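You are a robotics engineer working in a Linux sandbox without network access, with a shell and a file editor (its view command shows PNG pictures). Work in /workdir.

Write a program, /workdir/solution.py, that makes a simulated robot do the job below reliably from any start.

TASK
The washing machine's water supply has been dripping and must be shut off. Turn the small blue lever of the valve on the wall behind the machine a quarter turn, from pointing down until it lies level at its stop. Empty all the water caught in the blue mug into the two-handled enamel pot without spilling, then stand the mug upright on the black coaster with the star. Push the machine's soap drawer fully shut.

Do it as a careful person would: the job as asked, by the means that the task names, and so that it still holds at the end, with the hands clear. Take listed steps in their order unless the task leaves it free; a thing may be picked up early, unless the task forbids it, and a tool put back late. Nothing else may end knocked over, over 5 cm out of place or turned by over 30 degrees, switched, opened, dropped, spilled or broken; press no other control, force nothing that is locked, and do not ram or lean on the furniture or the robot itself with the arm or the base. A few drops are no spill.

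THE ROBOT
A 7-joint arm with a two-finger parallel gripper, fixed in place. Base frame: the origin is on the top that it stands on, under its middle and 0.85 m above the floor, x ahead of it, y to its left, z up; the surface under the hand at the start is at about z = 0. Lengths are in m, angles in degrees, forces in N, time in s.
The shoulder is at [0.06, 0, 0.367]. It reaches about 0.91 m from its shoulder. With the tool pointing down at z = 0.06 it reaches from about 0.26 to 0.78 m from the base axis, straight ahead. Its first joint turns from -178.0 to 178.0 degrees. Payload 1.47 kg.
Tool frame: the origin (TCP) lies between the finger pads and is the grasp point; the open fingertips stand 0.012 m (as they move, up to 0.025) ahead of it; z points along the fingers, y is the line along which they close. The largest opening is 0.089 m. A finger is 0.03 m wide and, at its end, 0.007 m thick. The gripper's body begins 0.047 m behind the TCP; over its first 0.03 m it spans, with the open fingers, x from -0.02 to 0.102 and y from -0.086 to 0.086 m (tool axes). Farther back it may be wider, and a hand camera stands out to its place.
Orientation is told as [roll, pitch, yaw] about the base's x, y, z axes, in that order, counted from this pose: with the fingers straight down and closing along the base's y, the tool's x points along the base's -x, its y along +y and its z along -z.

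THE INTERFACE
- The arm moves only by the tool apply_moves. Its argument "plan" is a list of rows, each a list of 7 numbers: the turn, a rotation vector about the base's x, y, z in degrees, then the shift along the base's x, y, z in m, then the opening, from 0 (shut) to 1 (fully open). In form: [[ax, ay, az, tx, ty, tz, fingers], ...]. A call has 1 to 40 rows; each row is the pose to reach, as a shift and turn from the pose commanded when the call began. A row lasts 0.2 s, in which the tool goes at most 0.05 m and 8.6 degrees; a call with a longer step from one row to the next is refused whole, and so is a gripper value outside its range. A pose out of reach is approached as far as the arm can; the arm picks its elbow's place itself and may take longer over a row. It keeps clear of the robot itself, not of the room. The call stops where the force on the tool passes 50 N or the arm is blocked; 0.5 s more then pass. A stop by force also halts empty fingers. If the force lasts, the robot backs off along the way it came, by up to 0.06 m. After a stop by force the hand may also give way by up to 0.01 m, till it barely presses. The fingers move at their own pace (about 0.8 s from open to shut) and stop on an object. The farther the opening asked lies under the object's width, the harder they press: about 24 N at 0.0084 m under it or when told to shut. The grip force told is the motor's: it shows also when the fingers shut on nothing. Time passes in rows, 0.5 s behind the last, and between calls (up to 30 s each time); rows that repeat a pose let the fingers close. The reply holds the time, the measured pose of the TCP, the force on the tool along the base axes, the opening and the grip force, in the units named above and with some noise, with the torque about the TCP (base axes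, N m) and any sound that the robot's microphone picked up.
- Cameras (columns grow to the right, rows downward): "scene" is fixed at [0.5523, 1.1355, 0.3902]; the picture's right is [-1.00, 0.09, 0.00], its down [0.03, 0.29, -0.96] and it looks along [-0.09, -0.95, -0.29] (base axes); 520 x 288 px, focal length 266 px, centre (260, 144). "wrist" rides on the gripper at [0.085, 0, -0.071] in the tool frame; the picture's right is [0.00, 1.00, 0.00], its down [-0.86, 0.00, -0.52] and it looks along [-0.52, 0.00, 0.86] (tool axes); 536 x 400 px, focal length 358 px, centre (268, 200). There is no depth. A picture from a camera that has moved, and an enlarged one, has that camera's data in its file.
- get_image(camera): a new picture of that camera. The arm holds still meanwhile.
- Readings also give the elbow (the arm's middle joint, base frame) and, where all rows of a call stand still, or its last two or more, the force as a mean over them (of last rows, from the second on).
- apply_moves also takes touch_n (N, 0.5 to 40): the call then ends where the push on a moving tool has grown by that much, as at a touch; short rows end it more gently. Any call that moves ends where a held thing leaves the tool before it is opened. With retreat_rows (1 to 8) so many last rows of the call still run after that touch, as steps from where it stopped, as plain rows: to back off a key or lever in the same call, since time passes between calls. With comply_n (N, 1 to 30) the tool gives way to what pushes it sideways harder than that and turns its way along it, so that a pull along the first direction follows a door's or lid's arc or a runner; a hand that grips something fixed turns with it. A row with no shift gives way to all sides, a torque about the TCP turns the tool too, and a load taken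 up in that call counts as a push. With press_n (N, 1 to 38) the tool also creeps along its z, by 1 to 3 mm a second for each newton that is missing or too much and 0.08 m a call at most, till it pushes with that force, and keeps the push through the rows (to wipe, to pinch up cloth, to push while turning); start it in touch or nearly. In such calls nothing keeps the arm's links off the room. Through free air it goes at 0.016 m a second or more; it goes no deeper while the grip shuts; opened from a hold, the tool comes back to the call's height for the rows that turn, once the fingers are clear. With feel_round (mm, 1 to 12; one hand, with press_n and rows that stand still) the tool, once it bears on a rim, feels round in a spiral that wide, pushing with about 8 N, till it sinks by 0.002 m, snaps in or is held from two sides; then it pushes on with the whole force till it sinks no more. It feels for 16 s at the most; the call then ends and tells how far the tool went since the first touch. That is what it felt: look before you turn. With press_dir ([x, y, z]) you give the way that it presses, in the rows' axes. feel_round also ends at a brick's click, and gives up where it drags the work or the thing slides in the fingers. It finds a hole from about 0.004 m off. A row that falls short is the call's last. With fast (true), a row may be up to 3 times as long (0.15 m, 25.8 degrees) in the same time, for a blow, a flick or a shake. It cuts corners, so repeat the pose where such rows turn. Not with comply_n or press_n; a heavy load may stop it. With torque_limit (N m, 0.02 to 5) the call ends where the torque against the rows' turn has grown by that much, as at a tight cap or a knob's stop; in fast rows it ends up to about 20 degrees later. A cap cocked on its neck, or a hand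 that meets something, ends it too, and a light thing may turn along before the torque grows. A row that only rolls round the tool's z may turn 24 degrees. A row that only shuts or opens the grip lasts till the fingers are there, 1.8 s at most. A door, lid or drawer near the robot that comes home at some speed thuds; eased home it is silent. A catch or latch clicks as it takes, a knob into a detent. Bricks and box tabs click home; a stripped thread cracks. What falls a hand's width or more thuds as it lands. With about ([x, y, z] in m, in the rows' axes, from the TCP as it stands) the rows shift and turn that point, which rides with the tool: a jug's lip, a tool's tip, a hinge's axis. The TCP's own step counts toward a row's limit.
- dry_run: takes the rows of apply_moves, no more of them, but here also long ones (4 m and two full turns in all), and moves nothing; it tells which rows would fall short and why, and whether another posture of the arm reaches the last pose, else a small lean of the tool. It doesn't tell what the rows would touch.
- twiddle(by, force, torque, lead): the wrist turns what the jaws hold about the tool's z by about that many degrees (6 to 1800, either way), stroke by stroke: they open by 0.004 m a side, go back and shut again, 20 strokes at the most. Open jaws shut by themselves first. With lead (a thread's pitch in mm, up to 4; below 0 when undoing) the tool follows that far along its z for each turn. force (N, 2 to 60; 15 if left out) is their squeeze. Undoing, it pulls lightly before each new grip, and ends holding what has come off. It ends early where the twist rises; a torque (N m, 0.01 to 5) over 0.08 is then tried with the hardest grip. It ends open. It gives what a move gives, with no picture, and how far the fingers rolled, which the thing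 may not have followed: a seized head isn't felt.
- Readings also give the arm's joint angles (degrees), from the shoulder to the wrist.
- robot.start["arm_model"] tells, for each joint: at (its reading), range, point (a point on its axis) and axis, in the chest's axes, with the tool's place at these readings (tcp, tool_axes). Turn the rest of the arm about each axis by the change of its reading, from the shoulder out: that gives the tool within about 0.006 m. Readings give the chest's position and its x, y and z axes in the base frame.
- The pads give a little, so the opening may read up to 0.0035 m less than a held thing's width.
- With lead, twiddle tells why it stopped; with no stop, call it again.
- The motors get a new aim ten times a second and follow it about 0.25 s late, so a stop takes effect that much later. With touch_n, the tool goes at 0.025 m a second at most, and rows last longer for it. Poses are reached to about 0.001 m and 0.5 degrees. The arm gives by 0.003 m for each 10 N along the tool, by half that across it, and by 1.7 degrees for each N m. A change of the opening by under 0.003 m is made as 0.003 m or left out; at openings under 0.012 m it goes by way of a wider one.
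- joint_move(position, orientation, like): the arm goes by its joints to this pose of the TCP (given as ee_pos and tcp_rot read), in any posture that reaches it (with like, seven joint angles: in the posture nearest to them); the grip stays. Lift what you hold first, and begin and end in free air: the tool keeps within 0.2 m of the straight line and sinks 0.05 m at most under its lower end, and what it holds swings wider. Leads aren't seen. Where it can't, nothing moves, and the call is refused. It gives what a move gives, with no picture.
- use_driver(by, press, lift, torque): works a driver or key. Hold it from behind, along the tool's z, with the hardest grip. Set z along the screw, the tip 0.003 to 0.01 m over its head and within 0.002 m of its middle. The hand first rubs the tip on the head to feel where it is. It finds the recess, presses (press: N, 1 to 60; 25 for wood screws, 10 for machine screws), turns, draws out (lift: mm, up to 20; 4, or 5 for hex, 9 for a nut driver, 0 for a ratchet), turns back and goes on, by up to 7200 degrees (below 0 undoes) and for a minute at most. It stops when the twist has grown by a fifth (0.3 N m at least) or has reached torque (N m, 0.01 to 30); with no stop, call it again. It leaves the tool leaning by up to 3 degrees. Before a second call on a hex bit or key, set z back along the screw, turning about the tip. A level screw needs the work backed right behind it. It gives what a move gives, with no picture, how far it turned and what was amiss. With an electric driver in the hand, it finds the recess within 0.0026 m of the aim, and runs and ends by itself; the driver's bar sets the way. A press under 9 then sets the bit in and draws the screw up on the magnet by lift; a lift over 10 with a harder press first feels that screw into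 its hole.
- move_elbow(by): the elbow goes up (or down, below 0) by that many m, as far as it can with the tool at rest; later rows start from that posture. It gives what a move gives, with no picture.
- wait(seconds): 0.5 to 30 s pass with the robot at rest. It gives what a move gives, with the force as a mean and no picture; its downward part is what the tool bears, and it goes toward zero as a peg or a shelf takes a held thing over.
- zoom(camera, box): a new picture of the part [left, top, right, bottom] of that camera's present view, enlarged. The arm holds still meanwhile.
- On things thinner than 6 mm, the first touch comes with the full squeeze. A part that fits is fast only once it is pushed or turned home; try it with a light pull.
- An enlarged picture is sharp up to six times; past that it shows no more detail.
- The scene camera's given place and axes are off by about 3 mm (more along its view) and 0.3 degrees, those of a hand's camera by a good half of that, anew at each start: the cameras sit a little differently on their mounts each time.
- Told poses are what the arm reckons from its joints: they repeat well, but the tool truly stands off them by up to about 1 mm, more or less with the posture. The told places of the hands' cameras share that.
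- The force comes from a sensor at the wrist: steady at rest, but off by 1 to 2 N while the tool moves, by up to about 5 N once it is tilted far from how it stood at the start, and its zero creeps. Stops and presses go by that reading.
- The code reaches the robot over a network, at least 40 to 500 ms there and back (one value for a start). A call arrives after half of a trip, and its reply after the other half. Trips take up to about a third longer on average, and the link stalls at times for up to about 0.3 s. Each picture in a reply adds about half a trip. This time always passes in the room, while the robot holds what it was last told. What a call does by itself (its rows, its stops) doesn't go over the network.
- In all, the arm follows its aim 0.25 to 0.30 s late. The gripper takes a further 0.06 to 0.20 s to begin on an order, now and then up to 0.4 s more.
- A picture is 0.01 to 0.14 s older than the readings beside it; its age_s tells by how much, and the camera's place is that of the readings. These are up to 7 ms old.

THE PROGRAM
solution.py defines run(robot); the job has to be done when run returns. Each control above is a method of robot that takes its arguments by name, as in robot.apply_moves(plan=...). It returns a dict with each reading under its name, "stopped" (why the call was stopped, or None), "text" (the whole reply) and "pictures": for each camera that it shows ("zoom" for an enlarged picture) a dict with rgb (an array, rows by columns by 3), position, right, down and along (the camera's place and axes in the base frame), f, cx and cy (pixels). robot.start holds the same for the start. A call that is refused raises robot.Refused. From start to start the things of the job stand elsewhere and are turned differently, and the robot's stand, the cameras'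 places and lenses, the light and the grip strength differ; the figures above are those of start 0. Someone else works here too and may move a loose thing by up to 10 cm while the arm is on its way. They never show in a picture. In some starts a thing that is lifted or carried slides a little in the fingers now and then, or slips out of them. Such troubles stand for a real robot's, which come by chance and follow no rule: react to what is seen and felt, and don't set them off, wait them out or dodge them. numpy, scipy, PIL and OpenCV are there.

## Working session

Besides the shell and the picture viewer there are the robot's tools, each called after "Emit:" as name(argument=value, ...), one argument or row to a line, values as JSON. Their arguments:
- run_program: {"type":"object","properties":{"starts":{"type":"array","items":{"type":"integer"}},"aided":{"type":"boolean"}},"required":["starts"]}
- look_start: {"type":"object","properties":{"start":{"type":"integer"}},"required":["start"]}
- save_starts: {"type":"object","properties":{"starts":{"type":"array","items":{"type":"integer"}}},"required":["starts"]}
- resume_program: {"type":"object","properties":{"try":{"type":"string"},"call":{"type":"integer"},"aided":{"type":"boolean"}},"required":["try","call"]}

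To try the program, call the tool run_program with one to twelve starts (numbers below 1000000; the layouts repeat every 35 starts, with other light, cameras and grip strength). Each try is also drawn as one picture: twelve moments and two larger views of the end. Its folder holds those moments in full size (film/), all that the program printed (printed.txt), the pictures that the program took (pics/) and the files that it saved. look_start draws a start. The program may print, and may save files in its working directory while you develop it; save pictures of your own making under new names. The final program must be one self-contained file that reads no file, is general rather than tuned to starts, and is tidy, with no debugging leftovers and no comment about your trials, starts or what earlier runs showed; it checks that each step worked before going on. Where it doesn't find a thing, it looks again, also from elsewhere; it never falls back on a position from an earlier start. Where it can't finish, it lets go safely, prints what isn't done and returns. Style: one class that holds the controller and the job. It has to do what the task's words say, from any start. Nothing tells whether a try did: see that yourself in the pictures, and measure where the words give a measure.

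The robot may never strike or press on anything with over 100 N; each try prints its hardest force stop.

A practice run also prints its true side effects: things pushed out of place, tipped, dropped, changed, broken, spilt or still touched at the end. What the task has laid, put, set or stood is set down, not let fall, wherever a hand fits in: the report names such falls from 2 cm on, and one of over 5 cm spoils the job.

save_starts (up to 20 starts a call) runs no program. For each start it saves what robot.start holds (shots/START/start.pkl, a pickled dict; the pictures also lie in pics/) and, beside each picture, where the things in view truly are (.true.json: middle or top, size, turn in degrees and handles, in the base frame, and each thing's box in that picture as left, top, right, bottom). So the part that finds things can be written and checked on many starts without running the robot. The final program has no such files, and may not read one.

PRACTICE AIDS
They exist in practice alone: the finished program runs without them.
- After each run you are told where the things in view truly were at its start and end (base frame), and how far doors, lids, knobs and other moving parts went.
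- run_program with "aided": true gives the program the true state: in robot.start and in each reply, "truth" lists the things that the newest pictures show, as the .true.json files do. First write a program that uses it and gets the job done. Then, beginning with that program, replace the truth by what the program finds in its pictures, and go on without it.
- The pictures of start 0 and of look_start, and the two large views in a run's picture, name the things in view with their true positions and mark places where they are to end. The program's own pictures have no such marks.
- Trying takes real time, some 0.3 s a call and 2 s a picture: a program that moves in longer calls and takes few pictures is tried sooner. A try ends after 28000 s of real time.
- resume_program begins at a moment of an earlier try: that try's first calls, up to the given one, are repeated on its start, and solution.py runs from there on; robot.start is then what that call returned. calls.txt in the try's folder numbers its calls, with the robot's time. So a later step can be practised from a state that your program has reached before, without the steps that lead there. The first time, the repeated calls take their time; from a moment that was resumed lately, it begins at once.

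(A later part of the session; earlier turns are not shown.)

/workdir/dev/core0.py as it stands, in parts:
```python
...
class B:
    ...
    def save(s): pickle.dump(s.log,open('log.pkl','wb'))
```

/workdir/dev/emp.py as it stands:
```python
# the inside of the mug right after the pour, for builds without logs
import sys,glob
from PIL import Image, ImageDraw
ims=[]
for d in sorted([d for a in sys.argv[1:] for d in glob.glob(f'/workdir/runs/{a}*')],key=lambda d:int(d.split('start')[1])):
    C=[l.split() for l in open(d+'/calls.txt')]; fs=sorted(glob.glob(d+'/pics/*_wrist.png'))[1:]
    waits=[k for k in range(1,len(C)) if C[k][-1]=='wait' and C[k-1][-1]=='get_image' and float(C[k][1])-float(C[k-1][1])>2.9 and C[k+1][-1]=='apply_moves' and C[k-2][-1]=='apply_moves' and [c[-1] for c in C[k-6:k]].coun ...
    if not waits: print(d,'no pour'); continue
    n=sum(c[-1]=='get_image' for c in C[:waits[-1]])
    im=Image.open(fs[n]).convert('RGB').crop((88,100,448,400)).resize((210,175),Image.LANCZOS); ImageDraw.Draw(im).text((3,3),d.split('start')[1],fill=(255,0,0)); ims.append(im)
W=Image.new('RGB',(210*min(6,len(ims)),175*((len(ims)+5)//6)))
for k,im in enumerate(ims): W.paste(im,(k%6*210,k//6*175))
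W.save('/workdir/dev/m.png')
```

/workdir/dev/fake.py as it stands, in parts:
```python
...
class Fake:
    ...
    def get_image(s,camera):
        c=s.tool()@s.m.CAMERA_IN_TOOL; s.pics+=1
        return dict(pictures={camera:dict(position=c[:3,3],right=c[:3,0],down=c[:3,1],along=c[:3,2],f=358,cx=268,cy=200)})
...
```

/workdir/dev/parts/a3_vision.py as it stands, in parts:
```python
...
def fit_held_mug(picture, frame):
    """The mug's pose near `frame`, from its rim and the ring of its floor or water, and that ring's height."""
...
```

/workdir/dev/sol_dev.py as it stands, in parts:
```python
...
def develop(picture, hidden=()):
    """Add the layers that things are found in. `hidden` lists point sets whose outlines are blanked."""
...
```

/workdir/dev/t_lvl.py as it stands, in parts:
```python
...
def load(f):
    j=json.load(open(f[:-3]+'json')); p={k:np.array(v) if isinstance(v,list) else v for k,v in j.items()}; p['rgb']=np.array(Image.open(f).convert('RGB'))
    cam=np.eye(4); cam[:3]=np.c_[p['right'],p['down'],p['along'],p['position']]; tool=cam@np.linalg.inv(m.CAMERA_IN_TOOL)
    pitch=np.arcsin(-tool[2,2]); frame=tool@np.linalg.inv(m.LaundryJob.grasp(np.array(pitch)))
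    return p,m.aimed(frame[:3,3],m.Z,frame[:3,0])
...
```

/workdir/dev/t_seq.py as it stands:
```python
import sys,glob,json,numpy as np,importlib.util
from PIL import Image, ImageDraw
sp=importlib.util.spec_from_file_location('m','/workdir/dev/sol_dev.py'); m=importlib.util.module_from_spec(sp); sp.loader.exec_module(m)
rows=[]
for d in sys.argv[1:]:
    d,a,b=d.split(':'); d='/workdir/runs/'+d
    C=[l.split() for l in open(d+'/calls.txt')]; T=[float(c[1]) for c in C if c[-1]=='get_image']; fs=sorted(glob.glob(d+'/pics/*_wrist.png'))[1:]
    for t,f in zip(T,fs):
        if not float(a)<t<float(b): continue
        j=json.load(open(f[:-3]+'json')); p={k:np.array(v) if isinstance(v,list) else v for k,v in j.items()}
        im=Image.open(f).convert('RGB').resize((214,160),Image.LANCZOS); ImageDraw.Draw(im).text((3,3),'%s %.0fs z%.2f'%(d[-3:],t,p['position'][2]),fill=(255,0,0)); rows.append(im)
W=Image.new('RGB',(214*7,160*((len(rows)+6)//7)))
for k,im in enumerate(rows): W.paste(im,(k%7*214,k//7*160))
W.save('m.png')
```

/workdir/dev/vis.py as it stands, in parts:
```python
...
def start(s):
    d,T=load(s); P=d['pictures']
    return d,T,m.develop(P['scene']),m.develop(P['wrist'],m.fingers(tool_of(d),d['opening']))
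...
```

```bash
cd /workdir/runs/046_start180; ls; ls film; awk '$2>70 && $2<125' calls.txt | tr '\n' ';'; cd /workdir/dev; python3 emp.py 046; cp m.png m1.png; python3 t_seq.py 046_start180:70:130
```

```text
calls.txt
film
film.png
pics
printed.txt
solution.py
00_0s.png
01_23s.png
02_44s.png
03_66s.png
04_89s.png
05_113s.png
06_137s.png
07_174s.png
08_217s.png
09_269s.png
10_319s.png
11_387s.png
45 70.5 s apply_moves;46 70.6 s get_image;47 72.2 s apply_moves;48 72.3 s get_image;49 74.5 s apply_moves;50 74.5 s get_image;51 78.6 s apply_moves;52 80.0 s apply_moves;53 82.9 s apply_moves;54 84.4 s joint_move;55 85.2 s joint_move;56 85.3 s get_image;57 87.2 s joint_move;58 87.2 s get_image;59 89.4 s joint_move;60 89.4 s get_image;61 92.1 s joint_move;62 92.1 s get_image;63 94.8 s joint_move;64 94.8 s get_image;65 97.9 s joint_move;66 97.9 s get_image;67 100.9 s joint_move;68 101.0 s get_image;69 103.1 s joint_move;70 103.2 s get_image;71 105.2 s joint_move;72 105.3 s get_image;73 107.0 s joint_move;74 107.0 s get_image;75 109.8 s joint_move;76 109.9 s get_image;77 112.7 s joint_move;78 112.8 s get_image;79 115.7 s joint_move;80 115.7 s get_image;81 118.3 s joint_move;82 118.4 s get_image;83 120.6 s joint_move;84 120.7 s get_image;85 123.6 s joint_move;86 123.6 s get_image;/workdir/runs/046_start180 no pour
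```

View /workdir/dev/m.png

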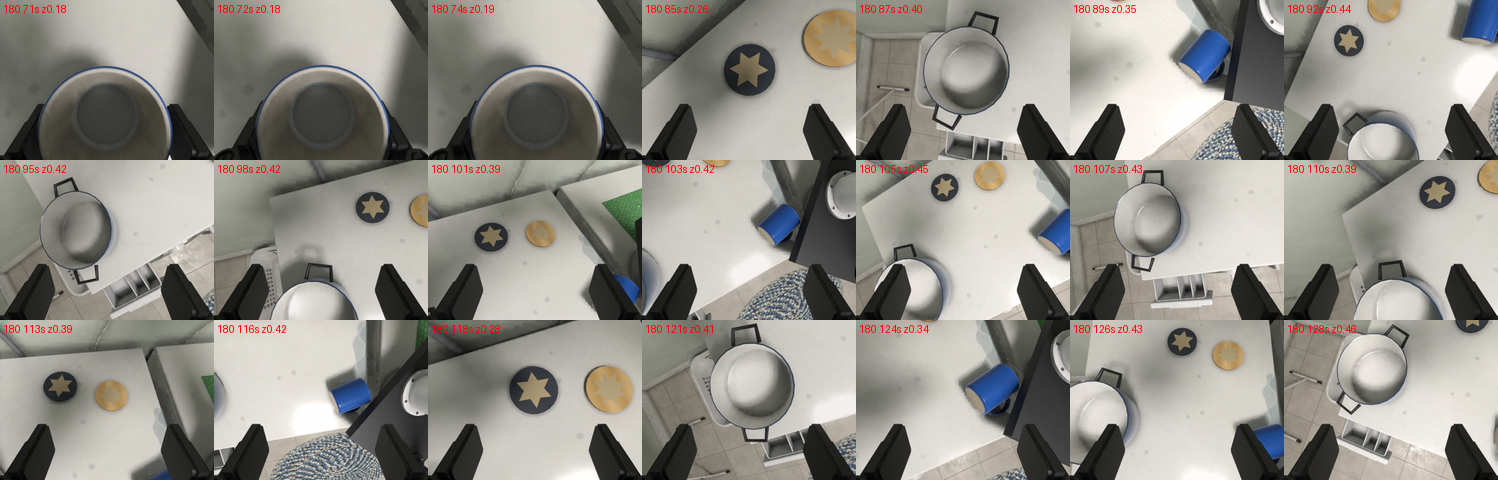

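View /workdir/dev/m1.png

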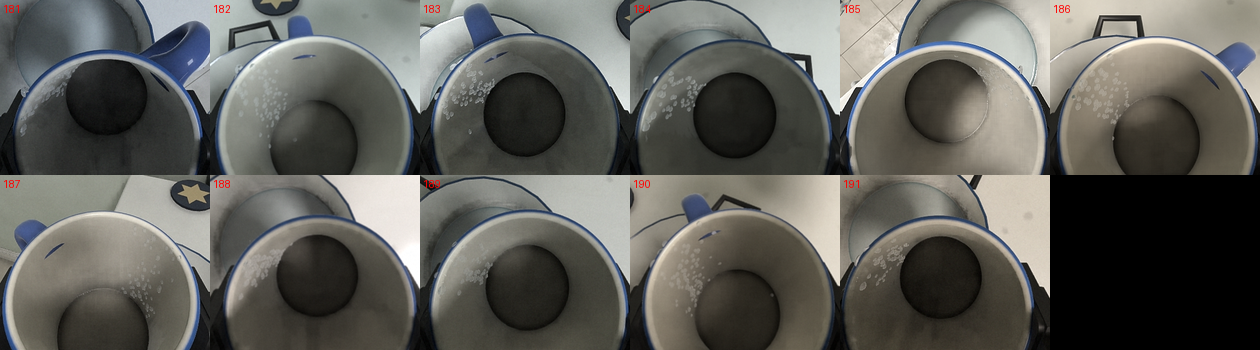

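```bash
cd /workdir; cmp solution.py dev/final_v5.py && cat > solution.py <<'P'
def run(robot):
    print(robot.start["text"])
    robot.get_image(camera="wrist")
    robot.get_image(camera="scene")
P
```

```text
(no output)
```

Emit:
resume_program(
  try="046_start180",
  call=51,
  aided=true,
)

```text
start 180: the program ran to its end; ended at 79 s after 2 calls; force stops 0; side effects: tea mug tipped; spilled 79 ml or g; something was spilt; picture: runs/047_start180/film.png
truly, at the start (base frame, m): washer stop valve lever middle [0.722, 0.098, 0.226], turned to 0.0 degrees (shut 0.0, open 90.0); mug middle [0.242, 0.197, 0.048], turned 128.0 degrees; enamel dye pot middle [0.524, 0.398, 0.05], turned 117.0 degrees; powdered coaster middle [0.555, 0.062, 0.004], turned 154.0 degrees; washing machine soap drawer middle [0.376, 0.522, -0.08], slid to 0.1 (shut 0.0, open 0.2); laundry detergent middle [0.523, -0.014, 0.692], turned -135.0 degrees; small spray bottle middle [0.354, -0.184, 0.662], turned -135.0 degrees; washing machine plug middle [0.531, -0.149, 0.243], turned -135.0 degrees; laundry detergent middle [0.693, 0.156, 0.692], turned -135.0 degrees
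truly, at the end (base frame, m): washer stop valve lever middle [0.739, 0.115, 0.25], turned to 90.0 degrees (shut 0.0, open 90.0); mug middle [0.175, 0.138, 0.031], turned 151.0 degrees; enamel dye pot middle [0.524, 0.398, 0.05], turned 117.0 degrees; powdered coaster middle [0.555, 0.062, 0.004], turned 154.0 degrees; washing machine soap drawer middle [0.376, 0.522, -0.08], slid to 0.1 (shut 0.0, open 0.2); powdered coaster middle [0.419, -0.005, 0.004], turned -45.0 degrees; washing machine program dial middle [0.255, 0.389, -0.073], turned to -0.0 degrees (shut 0.0, open 315.0); tumble dryer water tank middle [-0.031, 0.014, -0.082], slid to 0.0 (shut 0.0, open 0.2); washing machine cord middle [0.55, -0.134, 0.062]; washing machine plug middle [0.531, -0.149, 0.243], turned -135.0 degrees
truly, parts that move: washer stop valve lever turns from 0 (shut) to 90 (open) degrees: 0 at the start, 0 to 90 on the way, 90 at the end; washing machine soap drawer slides from 0 (shut) to 200 (open) mm: 100 at the start, 100 to 100 on the way, 100 at the end; washing machine program dial turns from 0 (shut) to 315 (open) degrees: -0 at the start, -0 to -0 on the way, -0 at the end; tumble dryer water tank slides from 0 (shut) to 200 (open) mm: 0 at the start, 0 to 0 on the way, 0 at the end
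clock: 78.6
ee_pos: [0.2502, 0.1841, 0.1478]
tcp_rot: [-0.1, 36.6, 105.2]
wrist_force: [-0.1, -0.4, -0.5]
wrist_torque: [0.0, -0.02, 0.01]
opening: 0.062
finger_force: 0.1
joint angles: [89.0, 4.1, -26.6, 148.9, -26.5, 58.4, 157.1]
elbow: [0.0851, 0.068, 0.6559]
joints allow a turn about the tool's z of: [20.0, -330.0]
chest position: [0.0001, -0.0, 0.367]
chest axes: [[1.0, 0.0, 0.0], [0.0, 1.0, 0.0], [0.0, 0.0, 1.0]]
stopped in row 13: the held thing left the tool; the commanded pose is now the measured one
```

```bash
cd /workdir; cp dev/final_v5.py solution.py; d=$(ls -d runs/047*); ls $d $d/pics | tail -8
```

```text
printed.txt
solution.py

runs/047_start180/pics:
066_wrist.json
066_wrist.png
067_scene.json
067_scene.png
```

```bash
cd /workdir; python3 -c "
from PIL import Image
a=Image.open('runs/047_start180/pics/066_wrist.png').convert('RGB');b=Image.open('runs/047_start180/pics/067_scene.png').convert('RGB')
W=Image.new('RGB',(1056,400));W.paste(a,(0,0));W.paste(b,(536,56));W.save('dev/m.png')"; cmp solution.py dev/final_v5.py && cmp solution.py runs/046_start191/solution.py && echo restored
```

```text
restored
```

View /workdir/dev/m.png

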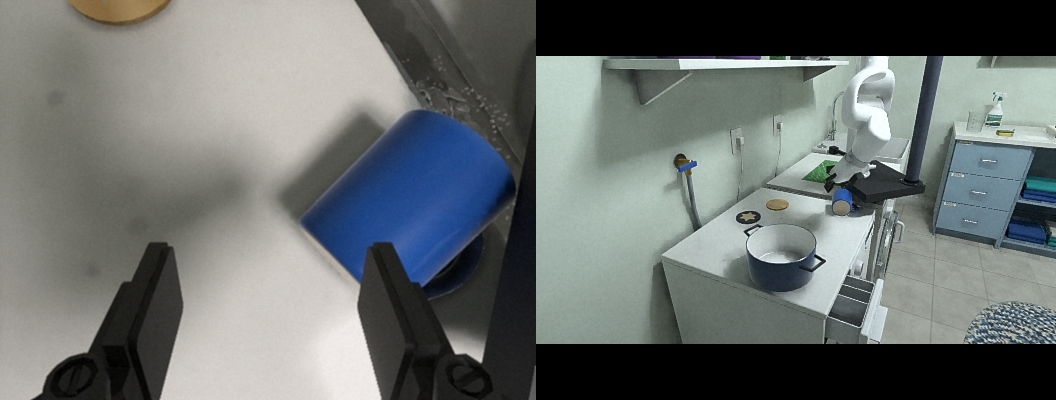

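```bash
cd /workdir; cat dev/slip_t.py; for d in runs/02[6-9]* runs/03[02-9]* runs/040*; do echo "== $d: $(grep -E '^(GRIP|MODE|VARIANT|DEEP|SPEED)' $d/solution.py | tr '\n' ' ')"; cut -c1-170 $d/printed.txt | head -7; done 2>/dev/null | head -120
```

```text
import numpy as np
def run(robot):
    rng = np.random.default_rng(SEED); S = {"r": robot.start, "aim": np.array(robot.start["ee_pos"])}
    yaw = np.radians(robot.start["tcp_rot"][2] + 180); h = np.array([np.cos(yaw), np.sin(yaw), 0]); Z = np.array([0, 0, 1.0])
    p = np.radians(90 - robot.start["tcp_rot"][1]); along = np.cos(p) * h - np.sin(p) * Z
    def rows(R, g):
        r = robot.apply_moves(plan=[[0, 0, 0, *map(float, x), g] for x in R]); S["r"] = r
        S["aim"] = np.array(r["ee_pos"]) if r["stopped"] else S["aim"] + R[-1]; return r
    def go(t, g, v=0.012):
        d = t - S["aim"]; n = int(np.linalg.norm(d) / v) + 2
        return rows([d * (k + 1) / n for k in range(n)], g)
    def mug():
        m = [t for t in robot.get_image(camera="wrist").get("truth", []) if t["name"] == "mug"]
        if not m: return None
        a = np.radians(m[0]["yaw"]); return np.array(m[0]["centre"]) - 0.019 * np.array([np.cos(a), np.sin(a), 0]) - 0.0475 * Z
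    out = []
    for k in range(N):
        m = mug()
        if m is None or abs(m[2]) > 0.003: out.append("TIPPED"); break
        off = (0.015 * np.sin(p) - 0.011 * np.cos(p)) * A + rng.uniform(-0.0015, 0.0015)
        t = m * (1, 1, 0) + 0.071 * Z - 0.004 * along + off * h
        if S["aim"][2] > 0.09: go(t - 0.07 * along, 1.0)
        go(t, 1.0, 0.008); r = rows([np.zeros(3)] * 2, G); f = r["finger_force"]
        rows([z * Z for z in (0.001, 0.003, 0.006, 0.009, 0.011, 0.012)], G); robot.wait(seconds=float(rng.uniform(1, 2)))
        r = rows([z * Z for z in list(np.arange(20) * 0.006) + [0.118] * 8], G)
        if r["stopped"] or r["finger_force"] < 4:
            z = r["ee_pos"][2]; rows([np.zeros(3)] * 2, 1.0); go(S["aim"] - 0.03 * along, 1.0); n = mug()
            out.append("%.0fN OUT@%.2f moved %s" % (f, z, None if n is None else ((n - m) * 1000).round()))
        else:
            n = mug(); slide = S["aim"][2] - t[2] - n[2]
            out.append("%.0fN %.0f" % (f, slide * 1000)); go(S["aim"] - n[2] * Z, G, 0.01); rows([np.zeros(3)] * 2, 1.0)
    print(*out, sep=" | ")
== runs/026_start139: 
clock: 94.8
ee_pos: [0.1152, -0.4892, 0.2047]
tcp_rot: [0.2, 42.2, 36.6]
wrist_force: [0.5, 0.5, 0.7]
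wrist_torque: [-0.01, -0.05, -0.02]
opening: 0.0628
finger_force: 0.1
== runs/027_start142: 
move 117.2 0.094 [0.3, 0.0, -4.4] [-0.05, 0.0, -0.01] 0.078 28.0 [0.313, 0.349, 0.069] 
Traceback (most recent call last):
  File "solution.py", line 9, in run
== runs/028_start142: 
117.2 0.0941 [0.3, 0.0, -4.4] [-0.05, 0.0, -0.01] 0.078 28.1 [0.313, 0.35, 0.069] 
119.5 0.1044 [0.2, 0.2, -4.2] [-0.03, 0.01, -0.01] 0.078 28.0 [0.312, 0.35, 0.079] 
121.9 0.1156 [-1.8, -1.0, 4.1] [-0.14, -0.02, -0.03] 0.0736 6.7 [0.318, 0.358, 0.048] 
123.5 0.1143 [-0.4, -0.5, 0.1] [-0.1, 0.02, 0.0] 0.0621 0.4 [0.318, 0.358, 0.048] stopped in row 1: the held thing left the tool; the commanded pose is now the measured o
== runs/029_start142: 
All steps are done.
== runs/030_start142: 
! the mug has slipped out of the fingers
All steps are done.
The mug slipped out of the fingers on the way; water may have been spilled.
== runs/032_start154: 
clock: 83.8
ee_pos: [0.3157, -0.1783, 0.2025]
tcp_rot: [-0.5, 41.0, 45.5]
wrist_force: [-0.5, 1.4, 0.6]
wrist_torque: [-0.11, -0.07, 0.09]
opening: 0.0619
finger_force: 0.1
== runs/033_start154: 
0.0788 27.9
0.0788 28.1 [-0.2, 0.8, -3.2]
[0.3153, -0.1804, 0.2028] 0.0619 0.1 [-0.5, 1.1, 0.6] stopped in row 9: the held thing left the tool; the commanded pose is now the measured one
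== runs/034_start154: 
0.0788 27.1
0.0788 28.4 [-0.5, 1.2, -3.0]
[0.3128, -0.1827, 0.2042] 0.0788 28.1 [-0.4, 1.2, -2.9] None
== runs/035_start154: 
0.0788 27.4
0.0788 28.0 [-0.7, 1.1, -2.8]
[0.316, -0.1801, 0.2044] 0.0788 28.1 [-0.5, 1.1, -3.0] None
== runs/036_start154: 
0.0788 16.7
0.0788 16.8 [-0.4, 1.0, -3.4]
[0.3147, -0.1804, 0.1593] 0.0745 0.0 [-0.4, 1.2, 0.5] stopped in row 6: the held thing left the tool; the commanded pose is now the measured one
== runs/037_start154: 
0.0788 27.7
0.0788 27.8 [-0.4, 1.3, -3.2]
[0.3157, -0.18, 0.2042] 0.0788 27.5 [-0.2, 1.4, -3.2] None
== runs/038_start154: 
27N 0 | 28N OUT@0.18 moved [-14. -14.   0.] | 28N 0 | 22N 0 | 28N 0 | 28N 1 | 27N 0 | 27N OUT@0.18 moved [-23. -35.   0.] | 28N 1 | 28N OUT@0.20 moved [-96.   9.   8.] | 
== runs/039_start154: 
17N 0 | 16N 0 | 17N OUT@0.20 moved [-41. -93. -15.] | TIPPED
== runs/040_start154: 
28N 0 | 28N 1 | 28N 8 | 28N 0 | 28N 6 | 28N 0 | 28N 0 | 28N 0 | 28N 10 | 28N 1 | 28N 31 | 28N -1 | 28N 0 | 28N OUT@0.13 moved [-11. -13.   0.] | 28N 35 | 28N 0 | 28N 0 | 
```

```bash
cd /workdir/dev; cat > t_sl2.py <<'P'
from t_lvl import *
import multiprocessing as mp
def one(d):
    C=[l.split() for l in open(d+'/calls.txt')]; T=[float(c[1]) for c in C if c[-1]=='get_image']; fs=sorted(glob.glob(d+'/pics/*_wrist.png'))[1:]
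    o=[]
    for t,f in zip(T,fs):
        j=json.load(open(f[:-3]+'json'))
        if abs(j['right'][2])>0.06 or j['position'][2]>0.36 or j['along'][2]>-0.6: continue
        p,frame=load(f); got,lv=m.fit_held_mug(m.develop(p),frame)
        if got is not None and np.linalg.norm((got-frame)[:2,3])<0.02: o.append('%.0fs:%.0f'%(t,1000*((got-frame)@(0,0,m.MUG_H,1))[2]))
    return d[-3:]+' '+' '.join(o)
if __name__=='__main__':
    with mp.Pool(2) as P: print('\n'.join(P.map(one,sorted(glob.glob('/workdir/runs/046_*')))))
P
OMP_NUM_THREADS=1 python3 -W ignore t_sl2.py; cmp ../solution.py ../runs/046_start191/solution.py && echo "solution.py is the tested file"
```

```text
180 71s:3 72s:2 74s:2
181 65s:-1 67s:-1 69s:-1 76s:-1 79s:-1 80s:-1 113s:-1 116s:-1 121s:-1 121s:-1 127s:-1 132s:-1 133s:-1 136s:-1
182 73s:3 75s:3 78s:3 84s:3 89s:3 89s:3 120s:3 122s:3 128s:3 128s:3 135s:3 140s:3 142s:3 144s:3
183 78s:0 80s:0 82s:0 89s:0 93s:0 93s:0 124s:-1 127s:-1 132s:-1 132s:-1 139s:-1 143s:-1 145s:-1 147s:-1
184 92s:2 95s:2 98s:2 105s:2 110s:2 111s:2 150s:2 156s:2 161s:2 162s:2 169s:2 174s:2 176s:2 180s:2
185 90s:4 92s:4 94s:4 103s:4 108s:4 109s:4 139s:4 142s:4 147s:4 148s:4 155s:4 162s:4 164s:4 167s:4
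186 91s:4 94s:4 96s:4 104s:4 110s:4 110s:4 143s:4 150s:4 154s:3 155s:3 159s:3 165s:3 168s:4 171s:3
187 101s:3 103s:3 106s:3 112s:3 119s:3 120s:3 149s:3 153s:3 160s:3 160s:3 168s:3 174s:3 176s:3 179s:3
188 68s:1 70s:1 72s:1 80s:1 84s:1 84s:1 120s:1 123s:1 128s:0 129s:0 135s:0 141s:0 143s:0 146s:0
189 74s:4 76s:3 78s:3 84s:3 90s:3 90s:3 122s:4 128s:4 133s:3 134s:3 138s:3 144s:3 146s:3 148s:3
190 91s:1 93s:1 96s:1 103s:1 108s:1 109s:1 143s:1 146s:1 152s:1 152s:1 159s:1 164s:1 167s:1 170s:1
191 74s:0 75s:0 78s:0 84s:-0 89s:0 90s:0 122s:0 125s:0 129s:0 129s:0 143s:-0 145s:-0
solution.py is the tested file
```

View /workdir/runs/046_start184/film.png

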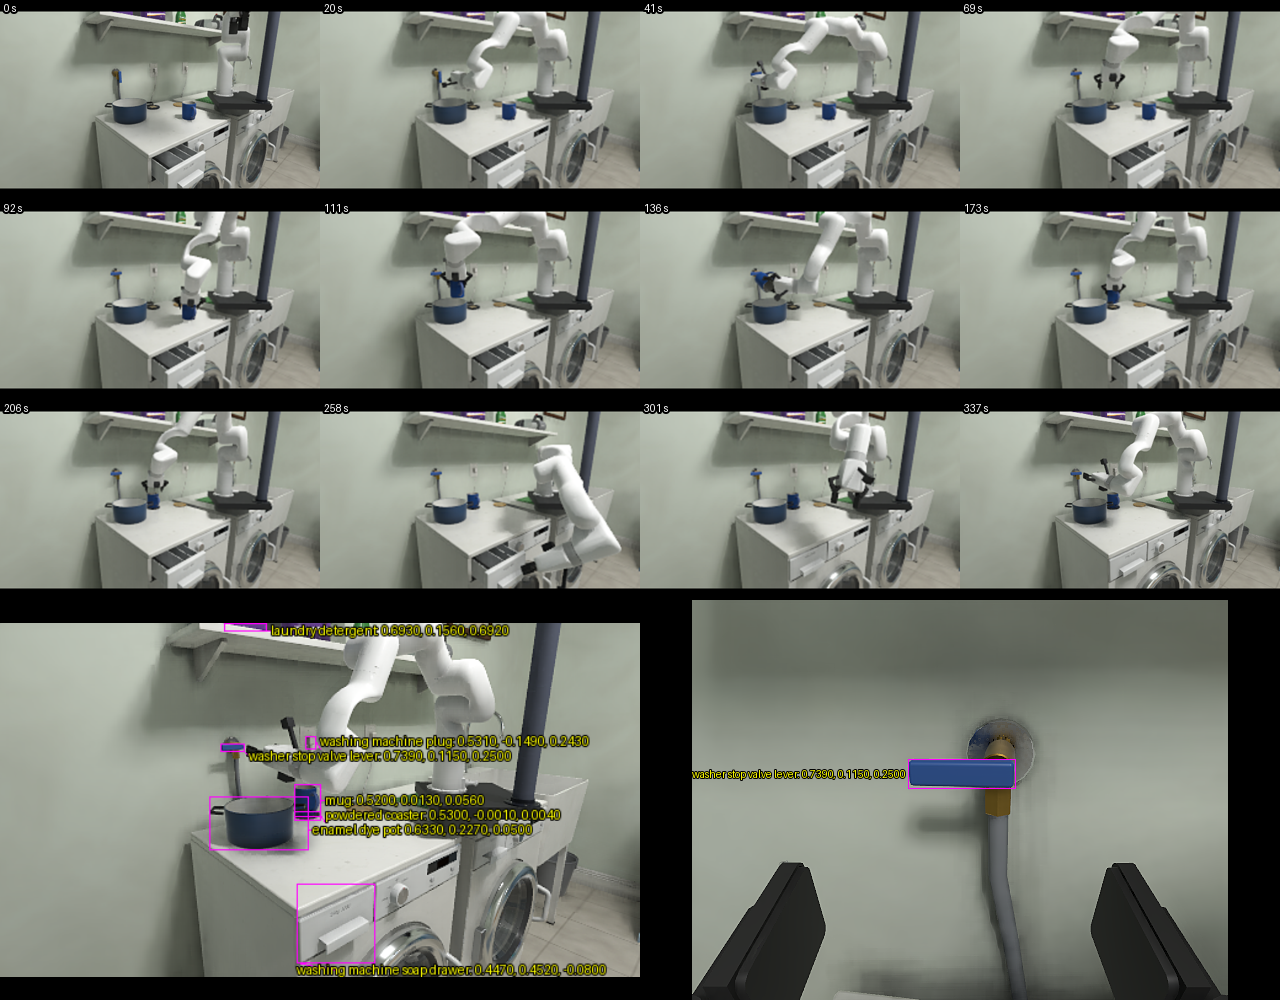

